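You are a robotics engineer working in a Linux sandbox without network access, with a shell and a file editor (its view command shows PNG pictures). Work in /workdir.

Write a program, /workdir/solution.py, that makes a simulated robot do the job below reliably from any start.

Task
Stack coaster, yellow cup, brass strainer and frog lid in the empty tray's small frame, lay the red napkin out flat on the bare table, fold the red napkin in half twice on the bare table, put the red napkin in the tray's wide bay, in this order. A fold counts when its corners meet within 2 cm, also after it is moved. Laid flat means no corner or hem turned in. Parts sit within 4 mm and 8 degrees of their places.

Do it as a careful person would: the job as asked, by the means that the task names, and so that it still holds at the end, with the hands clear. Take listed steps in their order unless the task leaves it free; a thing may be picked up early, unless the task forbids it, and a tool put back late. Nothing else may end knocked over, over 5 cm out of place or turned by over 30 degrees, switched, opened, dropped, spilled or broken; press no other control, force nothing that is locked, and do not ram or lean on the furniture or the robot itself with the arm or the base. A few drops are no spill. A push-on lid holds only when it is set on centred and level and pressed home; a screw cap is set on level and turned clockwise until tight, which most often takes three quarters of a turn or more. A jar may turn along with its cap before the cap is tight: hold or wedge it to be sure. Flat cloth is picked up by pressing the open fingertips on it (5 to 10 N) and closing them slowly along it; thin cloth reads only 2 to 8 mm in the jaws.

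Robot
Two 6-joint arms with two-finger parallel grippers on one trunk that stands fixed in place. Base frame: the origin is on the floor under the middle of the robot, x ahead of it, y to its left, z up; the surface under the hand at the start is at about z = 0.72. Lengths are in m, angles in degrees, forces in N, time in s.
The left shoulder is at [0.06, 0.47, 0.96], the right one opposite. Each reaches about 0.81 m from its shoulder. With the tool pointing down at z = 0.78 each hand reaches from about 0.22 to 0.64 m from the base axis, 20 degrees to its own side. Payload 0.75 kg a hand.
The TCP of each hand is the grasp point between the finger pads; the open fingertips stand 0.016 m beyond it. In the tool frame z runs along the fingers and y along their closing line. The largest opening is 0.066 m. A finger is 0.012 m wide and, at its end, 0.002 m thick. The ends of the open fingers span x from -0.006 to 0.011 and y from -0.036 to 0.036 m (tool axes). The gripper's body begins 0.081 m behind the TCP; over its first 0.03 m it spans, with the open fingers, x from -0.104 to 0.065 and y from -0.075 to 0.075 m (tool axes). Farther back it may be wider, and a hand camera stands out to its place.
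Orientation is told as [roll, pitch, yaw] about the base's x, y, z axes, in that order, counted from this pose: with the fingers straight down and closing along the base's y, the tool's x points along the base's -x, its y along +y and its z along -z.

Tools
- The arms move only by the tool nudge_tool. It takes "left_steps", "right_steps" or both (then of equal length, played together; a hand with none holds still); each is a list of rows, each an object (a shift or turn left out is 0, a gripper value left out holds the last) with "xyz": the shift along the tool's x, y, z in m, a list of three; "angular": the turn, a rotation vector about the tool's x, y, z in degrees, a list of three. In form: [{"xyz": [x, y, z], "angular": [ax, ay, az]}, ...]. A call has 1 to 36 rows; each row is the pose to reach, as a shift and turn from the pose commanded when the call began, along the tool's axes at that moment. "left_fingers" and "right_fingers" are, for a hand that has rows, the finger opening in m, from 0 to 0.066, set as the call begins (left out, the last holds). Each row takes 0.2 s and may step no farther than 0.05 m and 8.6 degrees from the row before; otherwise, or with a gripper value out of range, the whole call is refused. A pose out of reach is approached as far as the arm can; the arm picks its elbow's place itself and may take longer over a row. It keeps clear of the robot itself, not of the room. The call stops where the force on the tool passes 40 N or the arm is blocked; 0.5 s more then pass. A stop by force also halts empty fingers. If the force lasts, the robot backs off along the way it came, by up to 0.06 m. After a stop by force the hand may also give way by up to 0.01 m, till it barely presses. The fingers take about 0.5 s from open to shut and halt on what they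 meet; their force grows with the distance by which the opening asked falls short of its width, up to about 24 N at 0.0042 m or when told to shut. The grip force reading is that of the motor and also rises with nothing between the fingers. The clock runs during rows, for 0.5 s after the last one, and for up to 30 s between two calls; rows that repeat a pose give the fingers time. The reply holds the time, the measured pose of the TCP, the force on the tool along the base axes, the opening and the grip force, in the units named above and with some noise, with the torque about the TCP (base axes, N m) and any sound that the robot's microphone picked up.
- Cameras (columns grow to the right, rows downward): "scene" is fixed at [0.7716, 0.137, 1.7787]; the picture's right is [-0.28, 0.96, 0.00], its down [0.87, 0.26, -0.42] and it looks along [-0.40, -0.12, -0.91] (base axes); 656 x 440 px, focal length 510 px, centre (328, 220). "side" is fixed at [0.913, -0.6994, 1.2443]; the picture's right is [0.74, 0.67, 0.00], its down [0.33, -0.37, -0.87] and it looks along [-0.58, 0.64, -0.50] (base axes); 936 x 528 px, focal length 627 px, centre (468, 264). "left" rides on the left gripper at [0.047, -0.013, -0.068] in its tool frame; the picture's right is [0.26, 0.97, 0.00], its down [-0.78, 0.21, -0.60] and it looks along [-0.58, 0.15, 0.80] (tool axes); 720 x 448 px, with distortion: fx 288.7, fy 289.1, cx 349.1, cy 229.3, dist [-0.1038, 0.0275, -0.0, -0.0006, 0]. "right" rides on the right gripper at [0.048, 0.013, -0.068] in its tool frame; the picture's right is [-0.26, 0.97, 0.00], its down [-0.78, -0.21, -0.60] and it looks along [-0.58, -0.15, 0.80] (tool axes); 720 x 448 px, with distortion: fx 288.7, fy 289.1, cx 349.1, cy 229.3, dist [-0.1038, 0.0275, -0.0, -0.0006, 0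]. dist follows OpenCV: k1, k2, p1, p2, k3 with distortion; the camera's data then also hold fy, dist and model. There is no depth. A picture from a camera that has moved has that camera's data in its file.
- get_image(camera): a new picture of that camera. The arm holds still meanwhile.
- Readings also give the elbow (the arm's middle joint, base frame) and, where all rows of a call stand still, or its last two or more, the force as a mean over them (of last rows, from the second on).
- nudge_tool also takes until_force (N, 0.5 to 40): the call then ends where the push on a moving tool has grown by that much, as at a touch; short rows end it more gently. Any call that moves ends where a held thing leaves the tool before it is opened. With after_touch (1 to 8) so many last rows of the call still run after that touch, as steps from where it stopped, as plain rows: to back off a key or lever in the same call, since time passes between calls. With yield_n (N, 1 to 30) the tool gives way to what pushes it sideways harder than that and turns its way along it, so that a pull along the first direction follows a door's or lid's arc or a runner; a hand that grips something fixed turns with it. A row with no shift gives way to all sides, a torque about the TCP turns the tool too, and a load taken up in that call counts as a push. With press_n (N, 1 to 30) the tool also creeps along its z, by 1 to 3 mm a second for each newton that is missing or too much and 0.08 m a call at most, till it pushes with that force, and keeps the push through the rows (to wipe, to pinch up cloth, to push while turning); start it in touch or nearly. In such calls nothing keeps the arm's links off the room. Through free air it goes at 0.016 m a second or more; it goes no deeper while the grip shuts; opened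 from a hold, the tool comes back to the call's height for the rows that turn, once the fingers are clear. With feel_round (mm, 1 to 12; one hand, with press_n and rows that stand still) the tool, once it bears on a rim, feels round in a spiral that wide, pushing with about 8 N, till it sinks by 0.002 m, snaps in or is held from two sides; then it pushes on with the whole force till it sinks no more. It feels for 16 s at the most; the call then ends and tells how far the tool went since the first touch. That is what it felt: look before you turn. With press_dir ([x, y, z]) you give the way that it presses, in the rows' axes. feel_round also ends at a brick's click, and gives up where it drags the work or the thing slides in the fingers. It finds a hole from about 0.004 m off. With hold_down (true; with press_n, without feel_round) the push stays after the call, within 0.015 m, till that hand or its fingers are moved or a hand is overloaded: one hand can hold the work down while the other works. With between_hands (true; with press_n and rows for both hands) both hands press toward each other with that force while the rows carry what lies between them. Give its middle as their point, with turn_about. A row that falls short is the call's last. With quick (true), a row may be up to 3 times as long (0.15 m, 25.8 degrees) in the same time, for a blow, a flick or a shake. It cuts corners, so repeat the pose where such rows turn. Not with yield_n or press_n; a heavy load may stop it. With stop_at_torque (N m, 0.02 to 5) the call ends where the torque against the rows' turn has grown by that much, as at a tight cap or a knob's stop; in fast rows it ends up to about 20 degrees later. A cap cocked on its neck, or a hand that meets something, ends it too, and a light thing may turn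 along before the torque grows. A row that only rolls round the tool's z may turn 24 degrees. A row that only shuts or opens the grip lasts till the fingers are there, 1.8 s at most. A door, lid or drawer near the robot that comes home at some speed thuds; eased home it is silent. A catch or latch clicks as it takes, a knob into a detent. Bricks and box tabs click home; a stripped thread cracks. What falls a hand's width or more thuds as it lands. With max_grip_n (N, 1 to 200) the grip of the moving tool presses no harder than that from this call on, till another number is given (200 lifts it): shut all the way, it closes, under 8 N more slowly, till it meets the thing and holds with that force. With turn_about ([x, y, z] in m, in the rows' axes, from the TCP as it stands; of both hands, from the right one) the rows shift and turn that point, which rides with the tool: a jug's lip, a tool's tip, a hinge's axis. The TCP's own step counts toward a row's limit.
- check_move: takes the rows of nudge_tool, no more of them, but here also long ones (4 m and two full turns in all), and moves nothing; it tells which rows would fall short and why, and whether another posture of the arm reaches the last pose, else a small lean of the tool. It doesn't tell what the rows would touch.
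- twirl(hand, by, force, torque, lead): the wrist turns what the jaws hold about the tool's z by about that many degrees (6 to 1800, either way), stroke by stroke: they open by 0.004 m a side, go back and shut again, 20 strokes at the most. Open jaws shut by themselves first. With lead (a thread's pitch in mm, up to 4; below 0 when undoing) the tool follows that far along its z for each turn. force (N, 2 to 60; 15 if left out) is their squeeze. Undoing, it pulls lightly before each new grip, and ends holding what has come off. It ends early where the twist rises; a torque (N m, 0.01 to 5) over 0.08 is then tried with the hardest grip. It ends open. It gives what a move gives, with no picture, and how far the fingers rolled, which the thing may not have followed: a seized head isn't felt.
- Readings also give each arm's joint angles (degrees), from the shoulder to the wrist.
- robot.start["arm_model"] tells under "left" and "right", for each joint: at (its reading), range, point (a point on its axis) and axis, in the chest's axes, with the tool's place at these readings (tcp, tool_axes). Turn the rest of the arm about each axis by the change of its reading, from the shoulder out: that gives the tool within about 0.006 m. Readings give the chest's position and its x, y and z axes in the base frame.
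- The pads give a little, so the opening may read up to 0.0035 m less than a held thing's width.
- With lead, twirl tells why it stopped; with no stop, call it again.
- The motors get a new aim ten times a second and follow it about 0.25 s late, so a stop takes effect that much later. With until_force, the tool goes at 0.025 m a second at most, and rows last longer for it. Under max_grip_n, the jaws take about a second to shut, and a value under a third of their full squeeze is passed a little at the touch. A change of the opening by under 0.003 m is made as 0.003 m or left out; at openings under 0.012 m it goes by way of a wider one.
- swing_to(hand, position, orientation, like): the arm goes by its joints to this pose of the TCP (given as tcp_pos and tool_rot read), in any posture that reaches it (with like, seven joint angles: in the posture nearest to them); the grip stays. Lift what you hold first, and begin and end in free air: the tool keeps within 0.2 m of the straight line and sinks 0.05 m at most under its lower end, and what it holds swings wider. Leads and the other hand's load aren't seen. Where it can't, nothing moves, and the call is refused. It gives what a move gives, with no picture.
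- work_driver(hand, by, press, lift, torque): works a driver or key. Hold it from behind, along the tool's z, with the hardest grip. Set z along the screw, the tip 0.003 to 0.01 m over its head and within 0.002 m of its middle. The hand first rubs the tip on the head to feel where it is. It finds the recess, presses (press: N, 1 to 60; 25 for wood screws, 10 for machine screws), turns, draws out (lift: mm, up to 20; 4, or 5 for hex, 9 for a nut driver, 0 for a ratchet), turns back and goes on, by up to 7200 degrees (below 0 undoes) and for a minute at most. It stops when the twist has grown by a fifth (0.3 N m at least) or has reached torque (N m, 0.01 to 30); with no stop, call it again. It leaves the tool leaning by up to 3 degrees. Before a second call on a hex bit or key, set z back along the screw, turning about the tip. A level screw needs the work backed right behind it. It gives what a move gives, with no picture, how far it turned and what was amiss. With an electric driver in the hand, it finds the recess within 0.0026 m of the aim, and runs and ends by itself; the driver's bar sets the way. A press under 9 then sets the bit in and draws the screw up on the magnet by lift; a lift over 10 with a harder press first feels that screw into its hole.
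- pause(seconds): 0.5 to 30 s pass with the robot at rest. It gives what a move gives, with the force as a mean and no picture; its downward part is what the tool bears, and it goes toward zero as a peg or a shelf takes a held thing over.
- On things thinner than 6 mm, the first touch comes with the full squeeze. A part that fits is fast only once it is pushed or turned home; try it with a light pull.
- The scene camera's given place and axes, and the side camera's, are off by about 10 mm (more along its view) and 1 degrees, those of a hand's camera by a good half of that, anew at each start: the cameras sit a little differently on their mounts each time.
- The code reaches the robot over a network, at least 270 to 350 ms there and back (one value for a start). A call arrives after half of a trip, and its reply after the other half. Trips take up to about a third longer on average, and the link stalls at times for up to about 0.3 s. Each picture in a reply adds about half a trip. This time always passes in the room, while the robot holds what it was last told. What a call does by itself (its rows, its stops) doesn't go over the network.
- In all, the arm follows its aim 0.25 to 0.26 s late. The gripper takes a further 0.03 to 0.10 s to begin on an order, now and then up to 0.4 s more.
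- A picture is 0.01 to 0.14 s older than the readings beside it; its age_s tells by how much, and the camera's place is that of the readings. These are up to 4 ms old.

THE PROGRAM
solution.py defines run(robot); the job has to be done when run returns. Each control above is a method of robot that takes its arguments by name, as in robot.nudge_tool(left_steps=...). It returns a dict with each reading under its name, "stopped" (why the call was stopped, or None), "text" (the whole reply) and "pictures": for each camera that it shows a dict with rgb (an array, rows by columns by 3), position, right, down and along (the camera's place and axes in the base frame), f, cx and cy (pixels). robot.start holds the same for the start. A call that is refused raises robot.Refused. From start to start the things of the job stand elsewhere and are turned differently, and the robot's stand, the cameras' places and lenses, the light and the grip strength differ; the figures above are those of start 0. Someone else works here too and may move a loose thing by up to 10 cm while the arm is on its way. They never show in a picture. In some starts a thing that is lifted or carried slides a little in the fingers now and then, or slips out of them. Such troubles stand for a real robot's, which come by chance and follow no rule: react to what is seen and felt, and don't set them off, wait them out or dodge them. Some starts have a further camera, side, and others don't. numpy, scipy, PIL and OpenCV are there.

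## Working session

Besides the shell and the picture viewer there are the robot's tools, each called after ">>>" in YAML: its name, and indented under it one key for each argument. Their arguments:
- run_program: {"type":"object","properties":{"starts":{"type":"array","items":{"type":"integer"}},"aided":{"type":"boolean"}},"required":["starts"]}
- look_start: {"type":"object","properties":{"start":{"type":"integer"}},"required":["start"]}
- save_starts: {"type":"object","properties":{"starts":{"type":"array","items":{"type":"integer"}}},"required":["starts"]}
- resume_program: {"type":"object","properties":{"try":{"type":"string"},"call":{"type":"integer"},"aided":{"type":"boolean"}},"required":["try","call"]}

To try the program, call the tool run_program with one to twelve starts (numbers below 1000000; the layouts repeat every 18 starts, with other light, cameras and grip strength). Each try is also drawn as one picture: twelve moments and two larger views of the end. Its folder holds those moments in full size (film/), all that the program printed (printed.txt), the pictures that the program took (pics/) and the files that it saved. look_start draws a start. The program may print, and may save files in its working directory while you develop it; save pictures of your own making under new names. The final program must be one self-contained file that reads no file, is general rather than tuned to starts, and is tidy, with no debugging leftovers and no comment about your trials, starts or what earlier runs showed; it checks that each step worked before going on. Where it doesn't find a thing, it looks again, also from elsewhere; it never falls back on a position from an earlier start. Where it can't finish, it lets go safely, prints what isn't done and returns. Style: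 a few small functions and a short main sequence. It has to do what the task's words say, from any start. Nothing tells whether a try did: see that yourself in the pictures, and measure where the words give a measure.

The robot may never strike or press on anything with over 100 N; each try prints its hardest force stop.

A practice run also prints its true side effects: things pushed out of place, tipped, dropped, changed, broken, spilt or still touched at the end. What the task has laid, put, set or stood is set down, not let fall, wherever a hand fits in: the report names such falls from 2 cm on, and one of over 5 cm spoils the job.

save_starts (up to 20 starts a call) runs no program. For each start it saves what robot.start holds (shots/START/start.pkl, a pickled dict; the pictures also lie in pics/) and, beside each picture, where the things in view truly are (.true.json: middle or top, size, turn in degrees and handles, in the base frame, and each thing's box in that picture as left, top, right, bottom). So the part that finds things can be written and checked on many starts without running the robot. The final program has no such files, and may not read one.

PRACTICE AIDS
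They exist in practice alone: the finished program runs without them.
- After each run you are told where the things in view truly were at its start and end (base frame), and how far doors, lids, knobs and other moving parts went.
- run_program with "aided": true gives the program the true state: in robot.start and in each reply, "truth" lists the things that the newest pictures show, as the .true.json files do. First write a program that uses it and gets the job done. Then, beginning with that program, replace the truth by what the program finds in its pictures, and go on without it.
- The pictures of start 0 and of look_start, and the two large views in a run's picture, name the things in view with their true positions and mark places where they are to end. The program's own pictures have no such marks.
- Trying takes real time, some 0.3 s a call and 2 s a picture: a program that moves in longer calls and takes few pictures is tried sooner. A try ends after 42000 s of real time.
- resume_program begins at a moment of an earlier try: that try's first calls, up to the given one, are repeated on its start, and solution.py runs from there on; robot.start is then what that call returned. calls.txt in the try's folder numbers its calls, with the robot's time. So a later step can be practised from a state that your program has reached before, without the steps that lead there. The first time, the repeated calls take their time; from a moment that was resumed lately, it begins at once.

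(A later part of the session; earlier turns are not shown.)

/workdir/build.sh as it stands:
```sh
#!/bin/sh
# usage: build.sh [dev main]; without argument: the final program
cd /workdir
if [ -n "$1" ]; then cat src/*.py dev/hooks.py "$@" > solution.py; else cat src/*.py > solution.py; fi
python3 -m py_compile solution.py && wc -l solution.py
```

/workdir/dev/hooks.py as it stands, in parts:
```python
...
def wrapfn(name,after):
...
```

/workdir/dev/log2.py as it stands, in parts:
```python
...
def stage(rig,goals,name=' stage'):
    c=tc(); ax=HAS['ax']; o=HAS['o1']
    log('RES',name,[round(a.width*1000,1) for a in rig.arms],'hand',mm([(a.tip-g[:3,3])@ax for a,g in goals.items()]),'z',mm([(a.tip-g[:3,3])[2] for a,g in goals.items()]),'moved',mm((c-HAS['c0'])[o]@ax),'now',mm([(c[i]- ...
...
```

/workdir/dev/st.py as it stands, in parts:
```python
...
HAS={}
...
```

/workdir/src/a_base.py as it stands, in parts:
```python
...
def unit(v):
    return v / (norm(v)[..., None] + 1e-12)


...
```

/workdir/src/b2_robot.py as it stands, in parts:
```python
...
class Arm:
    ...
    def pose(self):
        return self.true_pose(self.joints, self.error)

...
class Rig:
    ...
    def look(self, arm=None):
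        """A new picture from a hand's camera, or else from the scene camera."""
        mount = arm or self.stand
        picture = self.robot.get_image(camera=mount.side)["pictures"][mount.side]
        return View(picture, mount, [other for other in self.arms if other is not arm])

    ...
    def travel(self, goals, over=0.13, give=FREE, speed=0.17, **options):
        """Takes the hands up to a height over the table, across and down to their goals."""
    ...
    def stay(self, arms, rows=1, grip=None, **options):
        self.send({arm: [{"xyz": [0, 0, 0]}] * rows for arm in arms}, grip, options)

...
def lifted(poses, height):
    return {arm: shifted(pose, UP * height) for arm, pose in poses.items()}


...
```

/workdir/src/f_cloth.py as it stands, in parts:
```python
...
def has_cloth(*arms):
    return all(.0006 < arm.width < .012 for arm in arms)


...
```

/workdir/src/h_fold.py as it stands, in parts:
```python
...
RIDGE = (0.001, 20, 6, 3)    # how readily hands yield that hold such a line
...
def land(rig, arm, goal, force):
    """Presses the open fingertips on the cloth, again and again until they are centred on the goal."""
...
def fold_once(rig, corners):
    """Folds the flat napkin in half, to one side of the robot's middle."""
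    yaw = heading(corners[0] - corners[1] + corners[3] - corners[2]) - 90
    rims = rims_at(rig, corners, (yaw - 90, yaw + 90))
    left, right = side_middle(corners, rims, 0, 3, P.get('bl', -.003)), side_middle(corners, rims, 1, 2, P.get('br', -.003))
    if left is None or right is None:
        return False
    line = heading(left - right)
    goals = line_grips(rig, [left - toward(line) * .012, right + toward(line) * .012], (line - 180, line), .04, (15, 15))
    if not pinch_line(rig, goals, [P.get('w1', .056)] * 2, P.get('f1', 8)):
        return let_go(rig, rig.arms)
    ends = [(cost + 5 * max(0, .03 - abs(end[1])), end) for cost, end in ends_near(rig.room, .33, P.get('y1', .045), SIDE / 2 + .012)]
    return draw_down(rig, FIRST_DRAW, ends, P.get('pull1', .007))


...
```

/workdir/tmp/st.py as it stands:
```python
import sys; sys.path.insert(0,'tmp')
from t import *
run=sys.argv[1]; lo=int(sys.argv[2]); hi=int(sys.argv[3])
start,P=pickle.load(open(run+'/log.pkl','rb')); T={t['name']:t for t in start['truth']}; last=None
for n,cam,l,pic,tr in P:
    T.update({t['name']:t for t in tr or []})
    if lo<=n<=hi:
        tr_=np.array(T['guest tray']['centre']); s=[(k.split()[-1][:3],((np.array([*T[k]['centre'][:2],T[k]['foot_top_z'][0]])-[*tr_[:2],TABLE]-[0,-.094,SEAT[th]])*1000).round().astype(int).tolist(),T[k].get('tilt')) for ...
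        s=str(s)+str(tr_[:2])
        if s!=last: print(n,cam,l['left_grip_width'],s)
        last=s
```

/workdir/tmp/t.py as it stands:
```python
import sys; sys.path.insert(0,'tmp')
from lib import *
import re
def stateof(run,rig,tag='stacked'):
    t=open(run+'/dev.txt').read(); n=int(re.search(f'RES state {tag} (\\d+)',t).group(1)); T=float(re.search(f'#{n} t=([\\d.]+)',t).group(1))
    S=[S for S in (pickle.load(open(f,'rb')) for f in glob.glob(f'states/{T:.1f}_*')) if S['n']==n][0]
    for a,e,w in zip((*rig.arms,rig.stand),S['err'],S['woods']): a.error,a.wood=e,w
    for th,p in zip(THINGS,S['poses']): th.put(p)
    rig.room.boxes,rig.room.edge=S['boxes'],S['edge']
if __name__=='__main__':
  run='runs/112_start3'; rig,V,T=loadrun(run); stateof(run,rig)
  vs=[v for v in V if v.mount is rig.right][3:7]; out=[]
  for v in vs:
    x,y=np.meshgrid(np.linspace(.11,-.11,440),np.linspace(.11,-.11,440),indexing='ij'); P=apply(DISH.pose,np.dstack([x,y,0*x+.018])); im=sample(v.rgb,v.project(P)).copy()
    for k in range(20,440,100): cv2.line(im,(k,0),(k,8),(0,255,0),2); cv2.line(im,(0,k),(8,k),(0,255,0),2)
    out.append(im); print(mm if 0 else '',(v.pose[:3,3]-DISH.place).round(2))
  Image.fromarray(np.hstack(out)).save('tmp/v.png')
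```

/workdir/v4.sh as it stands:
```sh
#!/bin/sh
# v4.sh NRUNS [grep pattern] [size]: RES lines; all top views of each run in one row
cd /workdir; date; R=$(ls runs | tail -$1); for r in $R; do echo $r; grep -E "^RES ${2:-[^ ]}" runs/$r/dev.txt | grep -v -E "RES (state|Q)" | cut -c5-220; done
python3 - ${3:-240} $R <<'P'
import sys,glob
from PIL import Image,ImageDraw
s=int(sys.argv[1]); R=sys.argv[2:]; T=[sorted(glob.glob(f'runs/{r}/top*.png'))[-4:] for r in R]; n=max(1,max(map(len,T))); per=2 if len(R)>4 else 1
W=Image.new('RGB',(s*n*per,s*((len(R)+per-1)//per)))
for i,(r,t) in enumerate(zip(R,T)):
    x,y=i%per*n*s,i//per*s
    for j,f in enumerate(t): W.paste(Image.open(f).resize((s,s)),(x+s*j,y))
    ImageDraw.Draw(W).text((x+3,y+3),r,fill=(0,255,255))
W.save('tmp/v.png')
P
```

View /workdir/tmp/v.png

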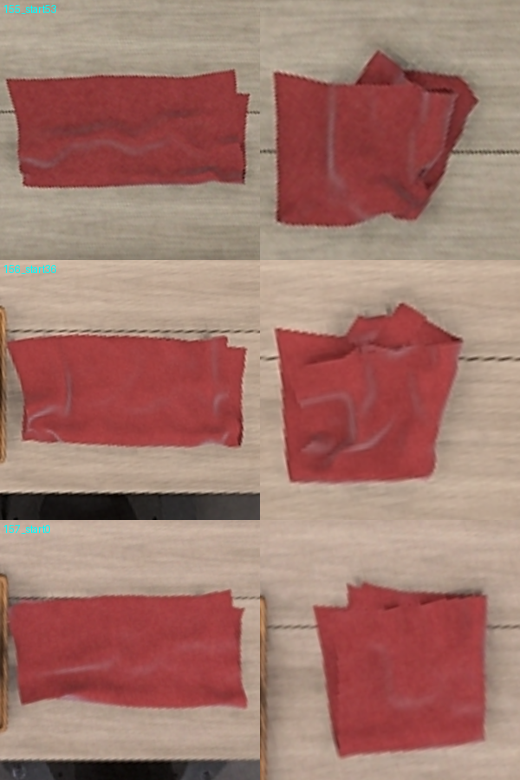

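```bash
cd /workdir
sed -i "s/P.get('w1', .056)/P.get('w1', .04)/" src/h_fold.py; grep -h -E "RES (F1|  ?lower|  ?fold|once)" runs/131_*/dev.txt | cut -c1-170 | head -40; ls runs/131_start36/; grep -E "^RES" runs/131_start36/dev.txt | tail -22 | cut -c1-200
```

```text
RES F1 (bottom, top-bottom) near [0, 5, 1] [0, 1, 16] far [270, 3, 1] [-16, -8, 1] 12
RES F1 (bottom, top-bottom) near [-1, 5, 1] [13, 15, 7] far [272, 6, 1] [-5, -17, 1] 10
RES F1 (bottom, top-bottom) near [-2, 2, 1] [18, 6, 0] far [267, 43, 1] [13, -42, 0] 9
RES F1 (bottom, top-bottom) near [-4, 8, 4] [19, 4, -3] far [261, -3, 0] [14, -11, 28] -10
RES F1 (bottom, top-bottom) near [-2, 5, 1] [11, 11, 10] far [274, 3, 1] [-8, -11, 1] -3
RES F1 (bottom, top-bottom) near [3, 2, 1] [16, 6, 12] far [276, 31, 1] [5, -36, 7] 1
RES F1 (bottom, top-bottom) near [0, 6, 1] [-5, 16, 13] far [230, -8, 2] [43, 4, -1] 6
calls.txt
dev.txt
film
film.png
log.pkl
pics
printed.txt
solution.py
top1.png
RES half 0.1184 [0.0011, 0.0017]
RES lower [([274, 28], [-4, -2], ''), ([11, 19], [0, -4], '')]
RES lower [([270, 19], [-6, -4], ''), ([9, -2], [-1, -4], '')]
RES lower [([272, 27], [-5, -1], ''), ([8, -4], [-1, -6], '')]
RES F1 (bottom, top-bottom) near [0, 5, 1] [0, 1, 16] far [270, 3, 1] [-16, -8, 1] 12
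RES state once 215
RES STRAIN 10.5 ['hd-269 t54>91']
RES side -1 [126, -140] [-18, 253] 
RES side 1 [139, -3] [-7, 270] [[-5, 0, 13], [-1, 5, 1], [273, -4, 1], [258, -13, 2]]
RES state once 241
RES middle True 0.0076 0.004 [0, -38, 4] [4, 22, 4] [[-118, 36, -1], [-114, 37, -5], [101, 48, -5], [91, 36, -4]]
RES F2 74 [[-14, 0, 1], [25, -37, 2], [-8, 30, 1], [-3, 8, 1]] [-20, 7, 1]
RES state twice 272
RES  corner [-27, 35] [[-25, -15, 1], [-24, -69, 2], [0, 2, 1], [-12, -17, 1]]
RES  sweep True [('l', 0.0023, 'hd45 t0>0', [4, -3, 0], [[-18, 0, -9], [-2, -2, -9], [17, 5, -1]])]
RES PACKET True 212 [[-180, 75, -23], [-144, 59, 1], [17, 2, 13], [-2, -4, 6]] (0.32, 0.75)
RES state even 289
RES  corner [9, 14] [[-196, 71, -23], [-160, 55, 1], [0, -2, 13], [-19, -8, 6]]
RES  sweep True [('l', 0.0019, 'hd45 t0>0', [1, -2, 0], [[-22, 1, -14], [-4, -2, -9]])]
RES PACKET True 249 [[-218, 54, -6], [-208, 30, -6], [24, -4, 10], [3, -10, 5]] (0.37, 0.755)
RES STOW True 249 [[-59, 103, 1], [-49, 127, 1], [61, -76, 12], [80, -86, 17]]
RES state stowed 309
```

```bash
cd /workdir && cat > dev/x26.py <<'E'
# hand pictures of the pinch
_DBG=DBG; CROPS=[]
def peek(rig):
    CROPS.append(np.vstack([rig.look(a).rgb[130:370,200:520] for a in rig.arms])); cv2.imwrite('peek.png',np.hstack(CROPS)[...,::-1])
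def pinch_line(rig, goals, widths, force):
    width = dict(zip(rig.arms, widths))
    rig.travel(lifted(goals, .04), over=.06, give=RIDGE, grip=width, max_grip_n=200)
    DBG('before', goals, width)
    for arm in sorted(goals, key=lambda arm: goals[arm][0, 3]):
        land(rig, arm, goals[arm], force)
    down = -unit(sum(arm.pose[2, :3] for arm in goals)); peek(rig)
    for narrower in P.get('stages', (.028, .016)):
        rig.stay(rig.arms, 2, {arm: min(narrower, width[arm]) for arm in width}, press_n=force, press_dir=down.tolist())
        stage(rig,goals,'stage'); peek(rig)
    rig.stay(rig.arms, grip=0); peek(rig)
    return has_cloth(*goals)
wrapfn('pinch_line',h_pl)
def DBG(n,*a):
    _DBG(n,*a)
    if n in('over','down'): peek(HAS['rig'])
E
./build.sh dev/st.py dev/log2.py dev/x21.py dev/x26.py; cat > dev/q.txt <<'E'
dict(stop='t1')
dict(stop='t1')
E
```

```text
1826 solution.py
```

>>> resume_program:
  try: "runs/131_start53"
  call: 179
  aided: true

```text
start 53: the program ran to its end; ended at 393 s after 40 calls; force stops 0; side effects: none; picture: runs/158_start53/film.png
truly, at the start (base frame, m): wooden coaster middle [0.534, 0.303, 0.728], turned 107.0 degrees; yellow guest cup middle [0.534, 0.176, 0.745], turned 163.0 degrees; brass strainer middle [0.458, 0.067, 0.736], turned 55.0 degrees; frog lid middle [0.287, 0.162, 0.737], turned -83.0 degrees; red napkin middle [0.323, -0.311, 0.738], its own corners [[0.264, -0.223, 0.749], [0.231, -0.357, 0.748], [0.383, -0.4, 0.725], [0.41, -0.252, 0.73]], 31% lying open; bare table top [0.443, 0.09, 0.72], turned -90.0 degrees; tray's wide bay top [0.335, 0.414, 0.726], turned -90.0 degrees; bamboo dish middle [0.325, -0.312, 0.731], turned -102.0 degrees; guest tray middle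 [0.335, 0.37, 0.728], turned -90.0 degrees; spare wooden slat middle [0.642, 0.435, 0.886], turned -90.0 degrees
truly, at the end (base frame, m): wooden coaster middle [0.336, 0.274, 0.734], turned 90.0 degrees; yellow guest cup middle [0.337, 0.274, 0.765], turned 157.0 degrees; brass strainer middle [0.338, 0.276, 0.784], turned 66.0 degrees; frog lid middle [0.338, 0.277, 0.811], turned -40.0 degrees; red napkin middle [0.381, 0.037, 0.723], its own corners [[0.451, 0.183, 0.727], [0.439, 0.174, 0.722], [0.445, -0.097, 0.721], [0.45, -0.095, 0.727]], 50% lying open; bare table top [0.443, 0.09, 0.72], turned -90.0 degrees; tray's wide bay top [0.335, 0.414, 0.726], turned -90.0 degrees; guest tray middle [0.335, 0.37, 0.728], turned -90.0 degrees; bamboo dish middle [0.326, -0.312, 0.731], turned -102.0 degrees; spare wooden slat middle [0.642, 0.435, 0.886], turned -90.0 degrees; white-rimmed tasting cup middle [0.745, 0.203, 0.754], turned -160.0 degrees
```

>>> resume_program:
  try: "runs/131_start36"
  call: 182
  aided: true

```text
start 36: the program ran to its end; ended at 390 s after 43 calls; force stops 0; side effects: none; picture: runs/159_start36/film.png
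truly, at the start (base frame, m): wooden coaster middle [0.597, 0.286, 0.728], turned 164.0 degrees; yellow guest cup middle [0.587, 0.156, 0.745], turned 103.0 degrees; brass strainer middle [0.428, 0.124, 0.736], turned 94.0 degrees; frog lid middle [0.366, 0.035, 0.737], turned -45.0 degrees; red napkin middle [0.399, -0.296, 0.738], its own corners [[0.318, -0.228, 0.749], [0.323, -0.365, 0.748], [0.481, -0.365, 0.725], [0.466, -0.215, 0.73]], 31% lying open; bare table top [0.493, 0.04, 0.72], turned -90.0 degrees; tray's wide bay top [0.385, 0.364, 0.726], turned -90.0 degrees; bamboo dish middle [0.401, -0.297, 0.731], turned -86.0 degrees; purple-banded tea cup middle [0.665, 0.535, 0.876], turned 171.0 degrees; wood-grain tea cup middle [0.711, 0.613, 0.87], turned 170.0 degrees; loop-handled frog bowl middle [0.711, 0.683, 0.835], turned -167.0 degrees
truly, at the end (base frame, m): wooden coaster middle [0.386, 0.225, 0.734], turned -90.0 degrees; yellow guest cup middle [0.386, 0.225, 0.765], turned 65.0 degrees; brass strainer middle [0.386, 0.226, 0.784], turned 99.0 degrees; frog lid middle [0.386, 0.226, 0.811], turned 6.0 degrees; red napkin middle [0.393, 0.028, 0.723], its own corners [[0.462, 0.173, 0.729], [0.456, 0.164, 0.723], [0.455, -0.109, 0.723], [0.457, -0.103, 0.726]], 49% lying open; bare table top [0.493, 0.04, 0.72], turned -90.0 degrees; tray's wide bay top [0.385, 0.364, 0.726], turned -90.0 degrees; guest tray middle [0.385, 0.32, 0.728], turned -90.0 degrees; bamboo dish middle [0.402, -0.297, 0.731], turned -86.0 degrees
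```

```bash
cd /workdir && ./v4.sh 2 '( before|[^ ])' 260 | cut -c1-250; python3 -c "
import cv2,numpy as np,glob
im=np.vstack([cv2.imread(f) for f in sorted(glob.glob('runs/*/peek.png'))[-2:]]); cv2.imwrite('tmp/v.png',cv2.resize(im,None,fx=.9,fy=.9))"
```

```text
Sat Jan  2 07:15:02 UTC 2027
158_start53
P {'stop': 't1'}
 before [-132, 138, -129, 139]
stage [28.2, 26.7] hand [1, 0] z [-1, -4] moved [4, -5, 4, -2] now [-129, 132, -125, 137]
stage [13.9, 14.3] hand [2, 0] z [-1, -4] moved [11, -11, 10, -8] now [-122, 125, -119, 131]
pinch [5.6, 5.9] hand [2, 1] z [-1, -4] moved [14, -14, 13, -12] now [-120, 122, -117, 126]
F1 True T-B left [12, 9, 5] right [5, 2, 6] B [115, 139, 2] [121, -132, 1]
159_start36
P {'stop': 't1'}
 before [-129, 141, -126, 134]
stage [26.9, 27.3] hand [0, 0] z [-1, -2] moved [2, -5, 0, -1] now [-127, 136, -127, 133]
stage [14.5, 14.9] hand [0, 1] z [-1, -2] moved [8, -13, 5, -6] now [-121, 128, -122, 127]
pinch [6.1, 1.9] hand [0, 1] z [-1, -2] moved [12, -16, 8, -11] now [-116, 125, -120, 122]
F1 True T-B left [6, 9, 6] right [2, 6, 3] B [126, 139, 3] [125, -134, 3]
```

View /workdir/tmp/v.png

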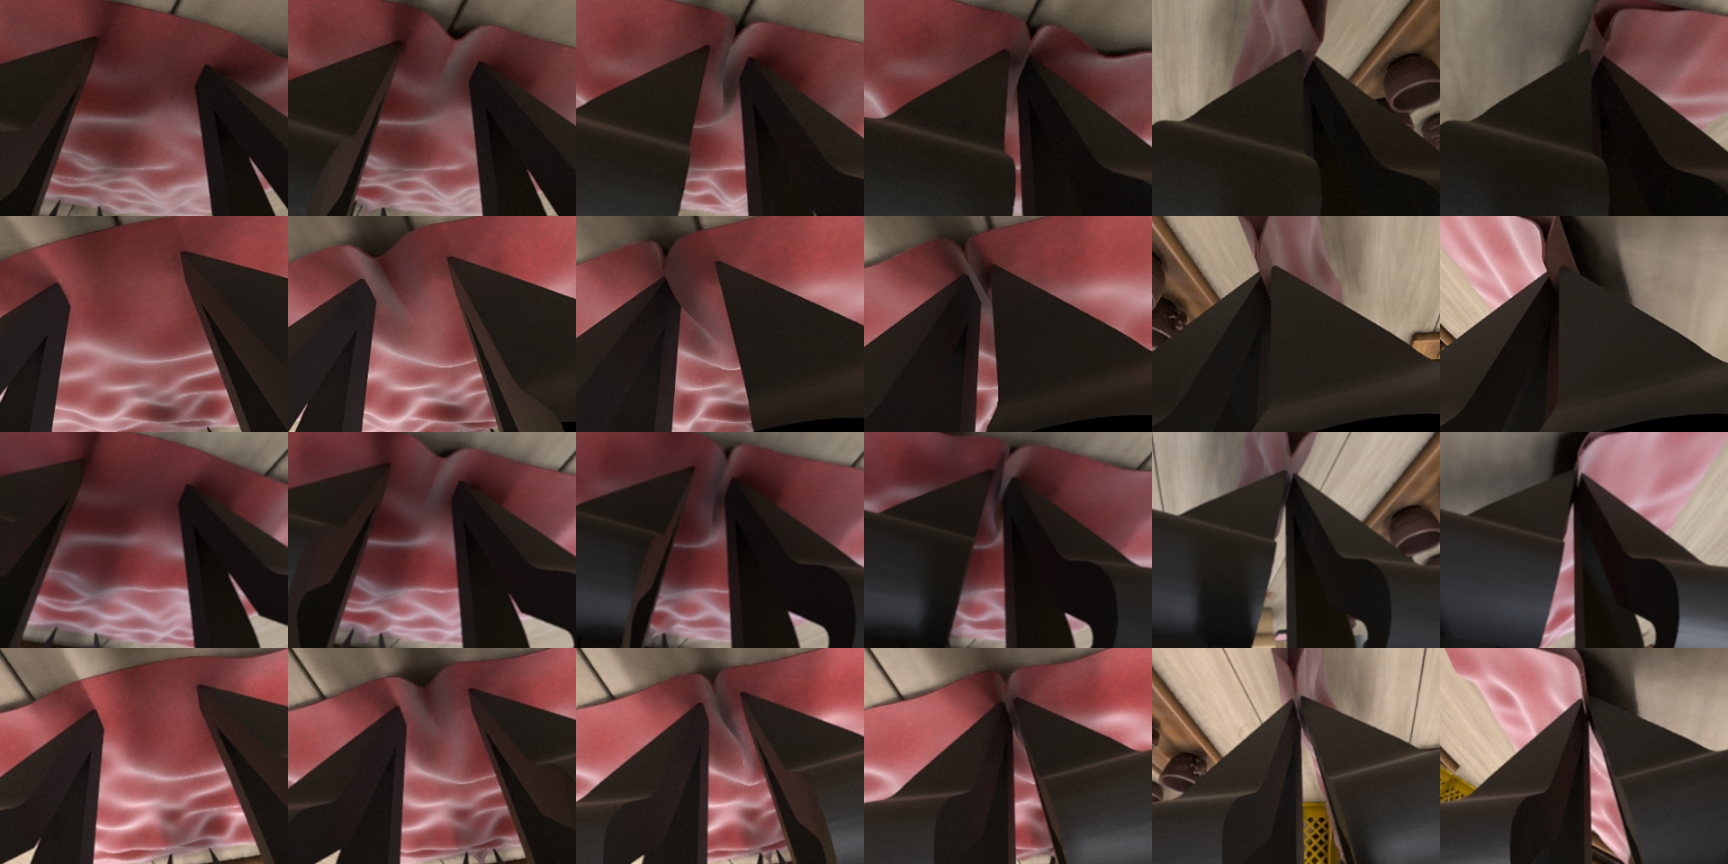

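```bash
cd /workdir && wc -l src/* && cat build.sh
```

```text
  100 src/a_base.py
   90 src/b1_room.py
  260 src/b2_robot.py
  270 src/c_vision.py
  156 src/d_survey.py
  206 src/e_stack.py
  116 src/f_cloth.py
  114 src/g_lay.py
  229 src/h_fold.py
 1541 total
#!/bin/sh
# usage: build.sh [dev main]; without argument: the final program
cd /workdir
if [ -n "$1" ]; then cat src/*.py dev/hooks.py "$@" > solution.py; else cat src/*.py > solution.py; fi
python3 -m py_compile solution.py && wc -l solution.py
```

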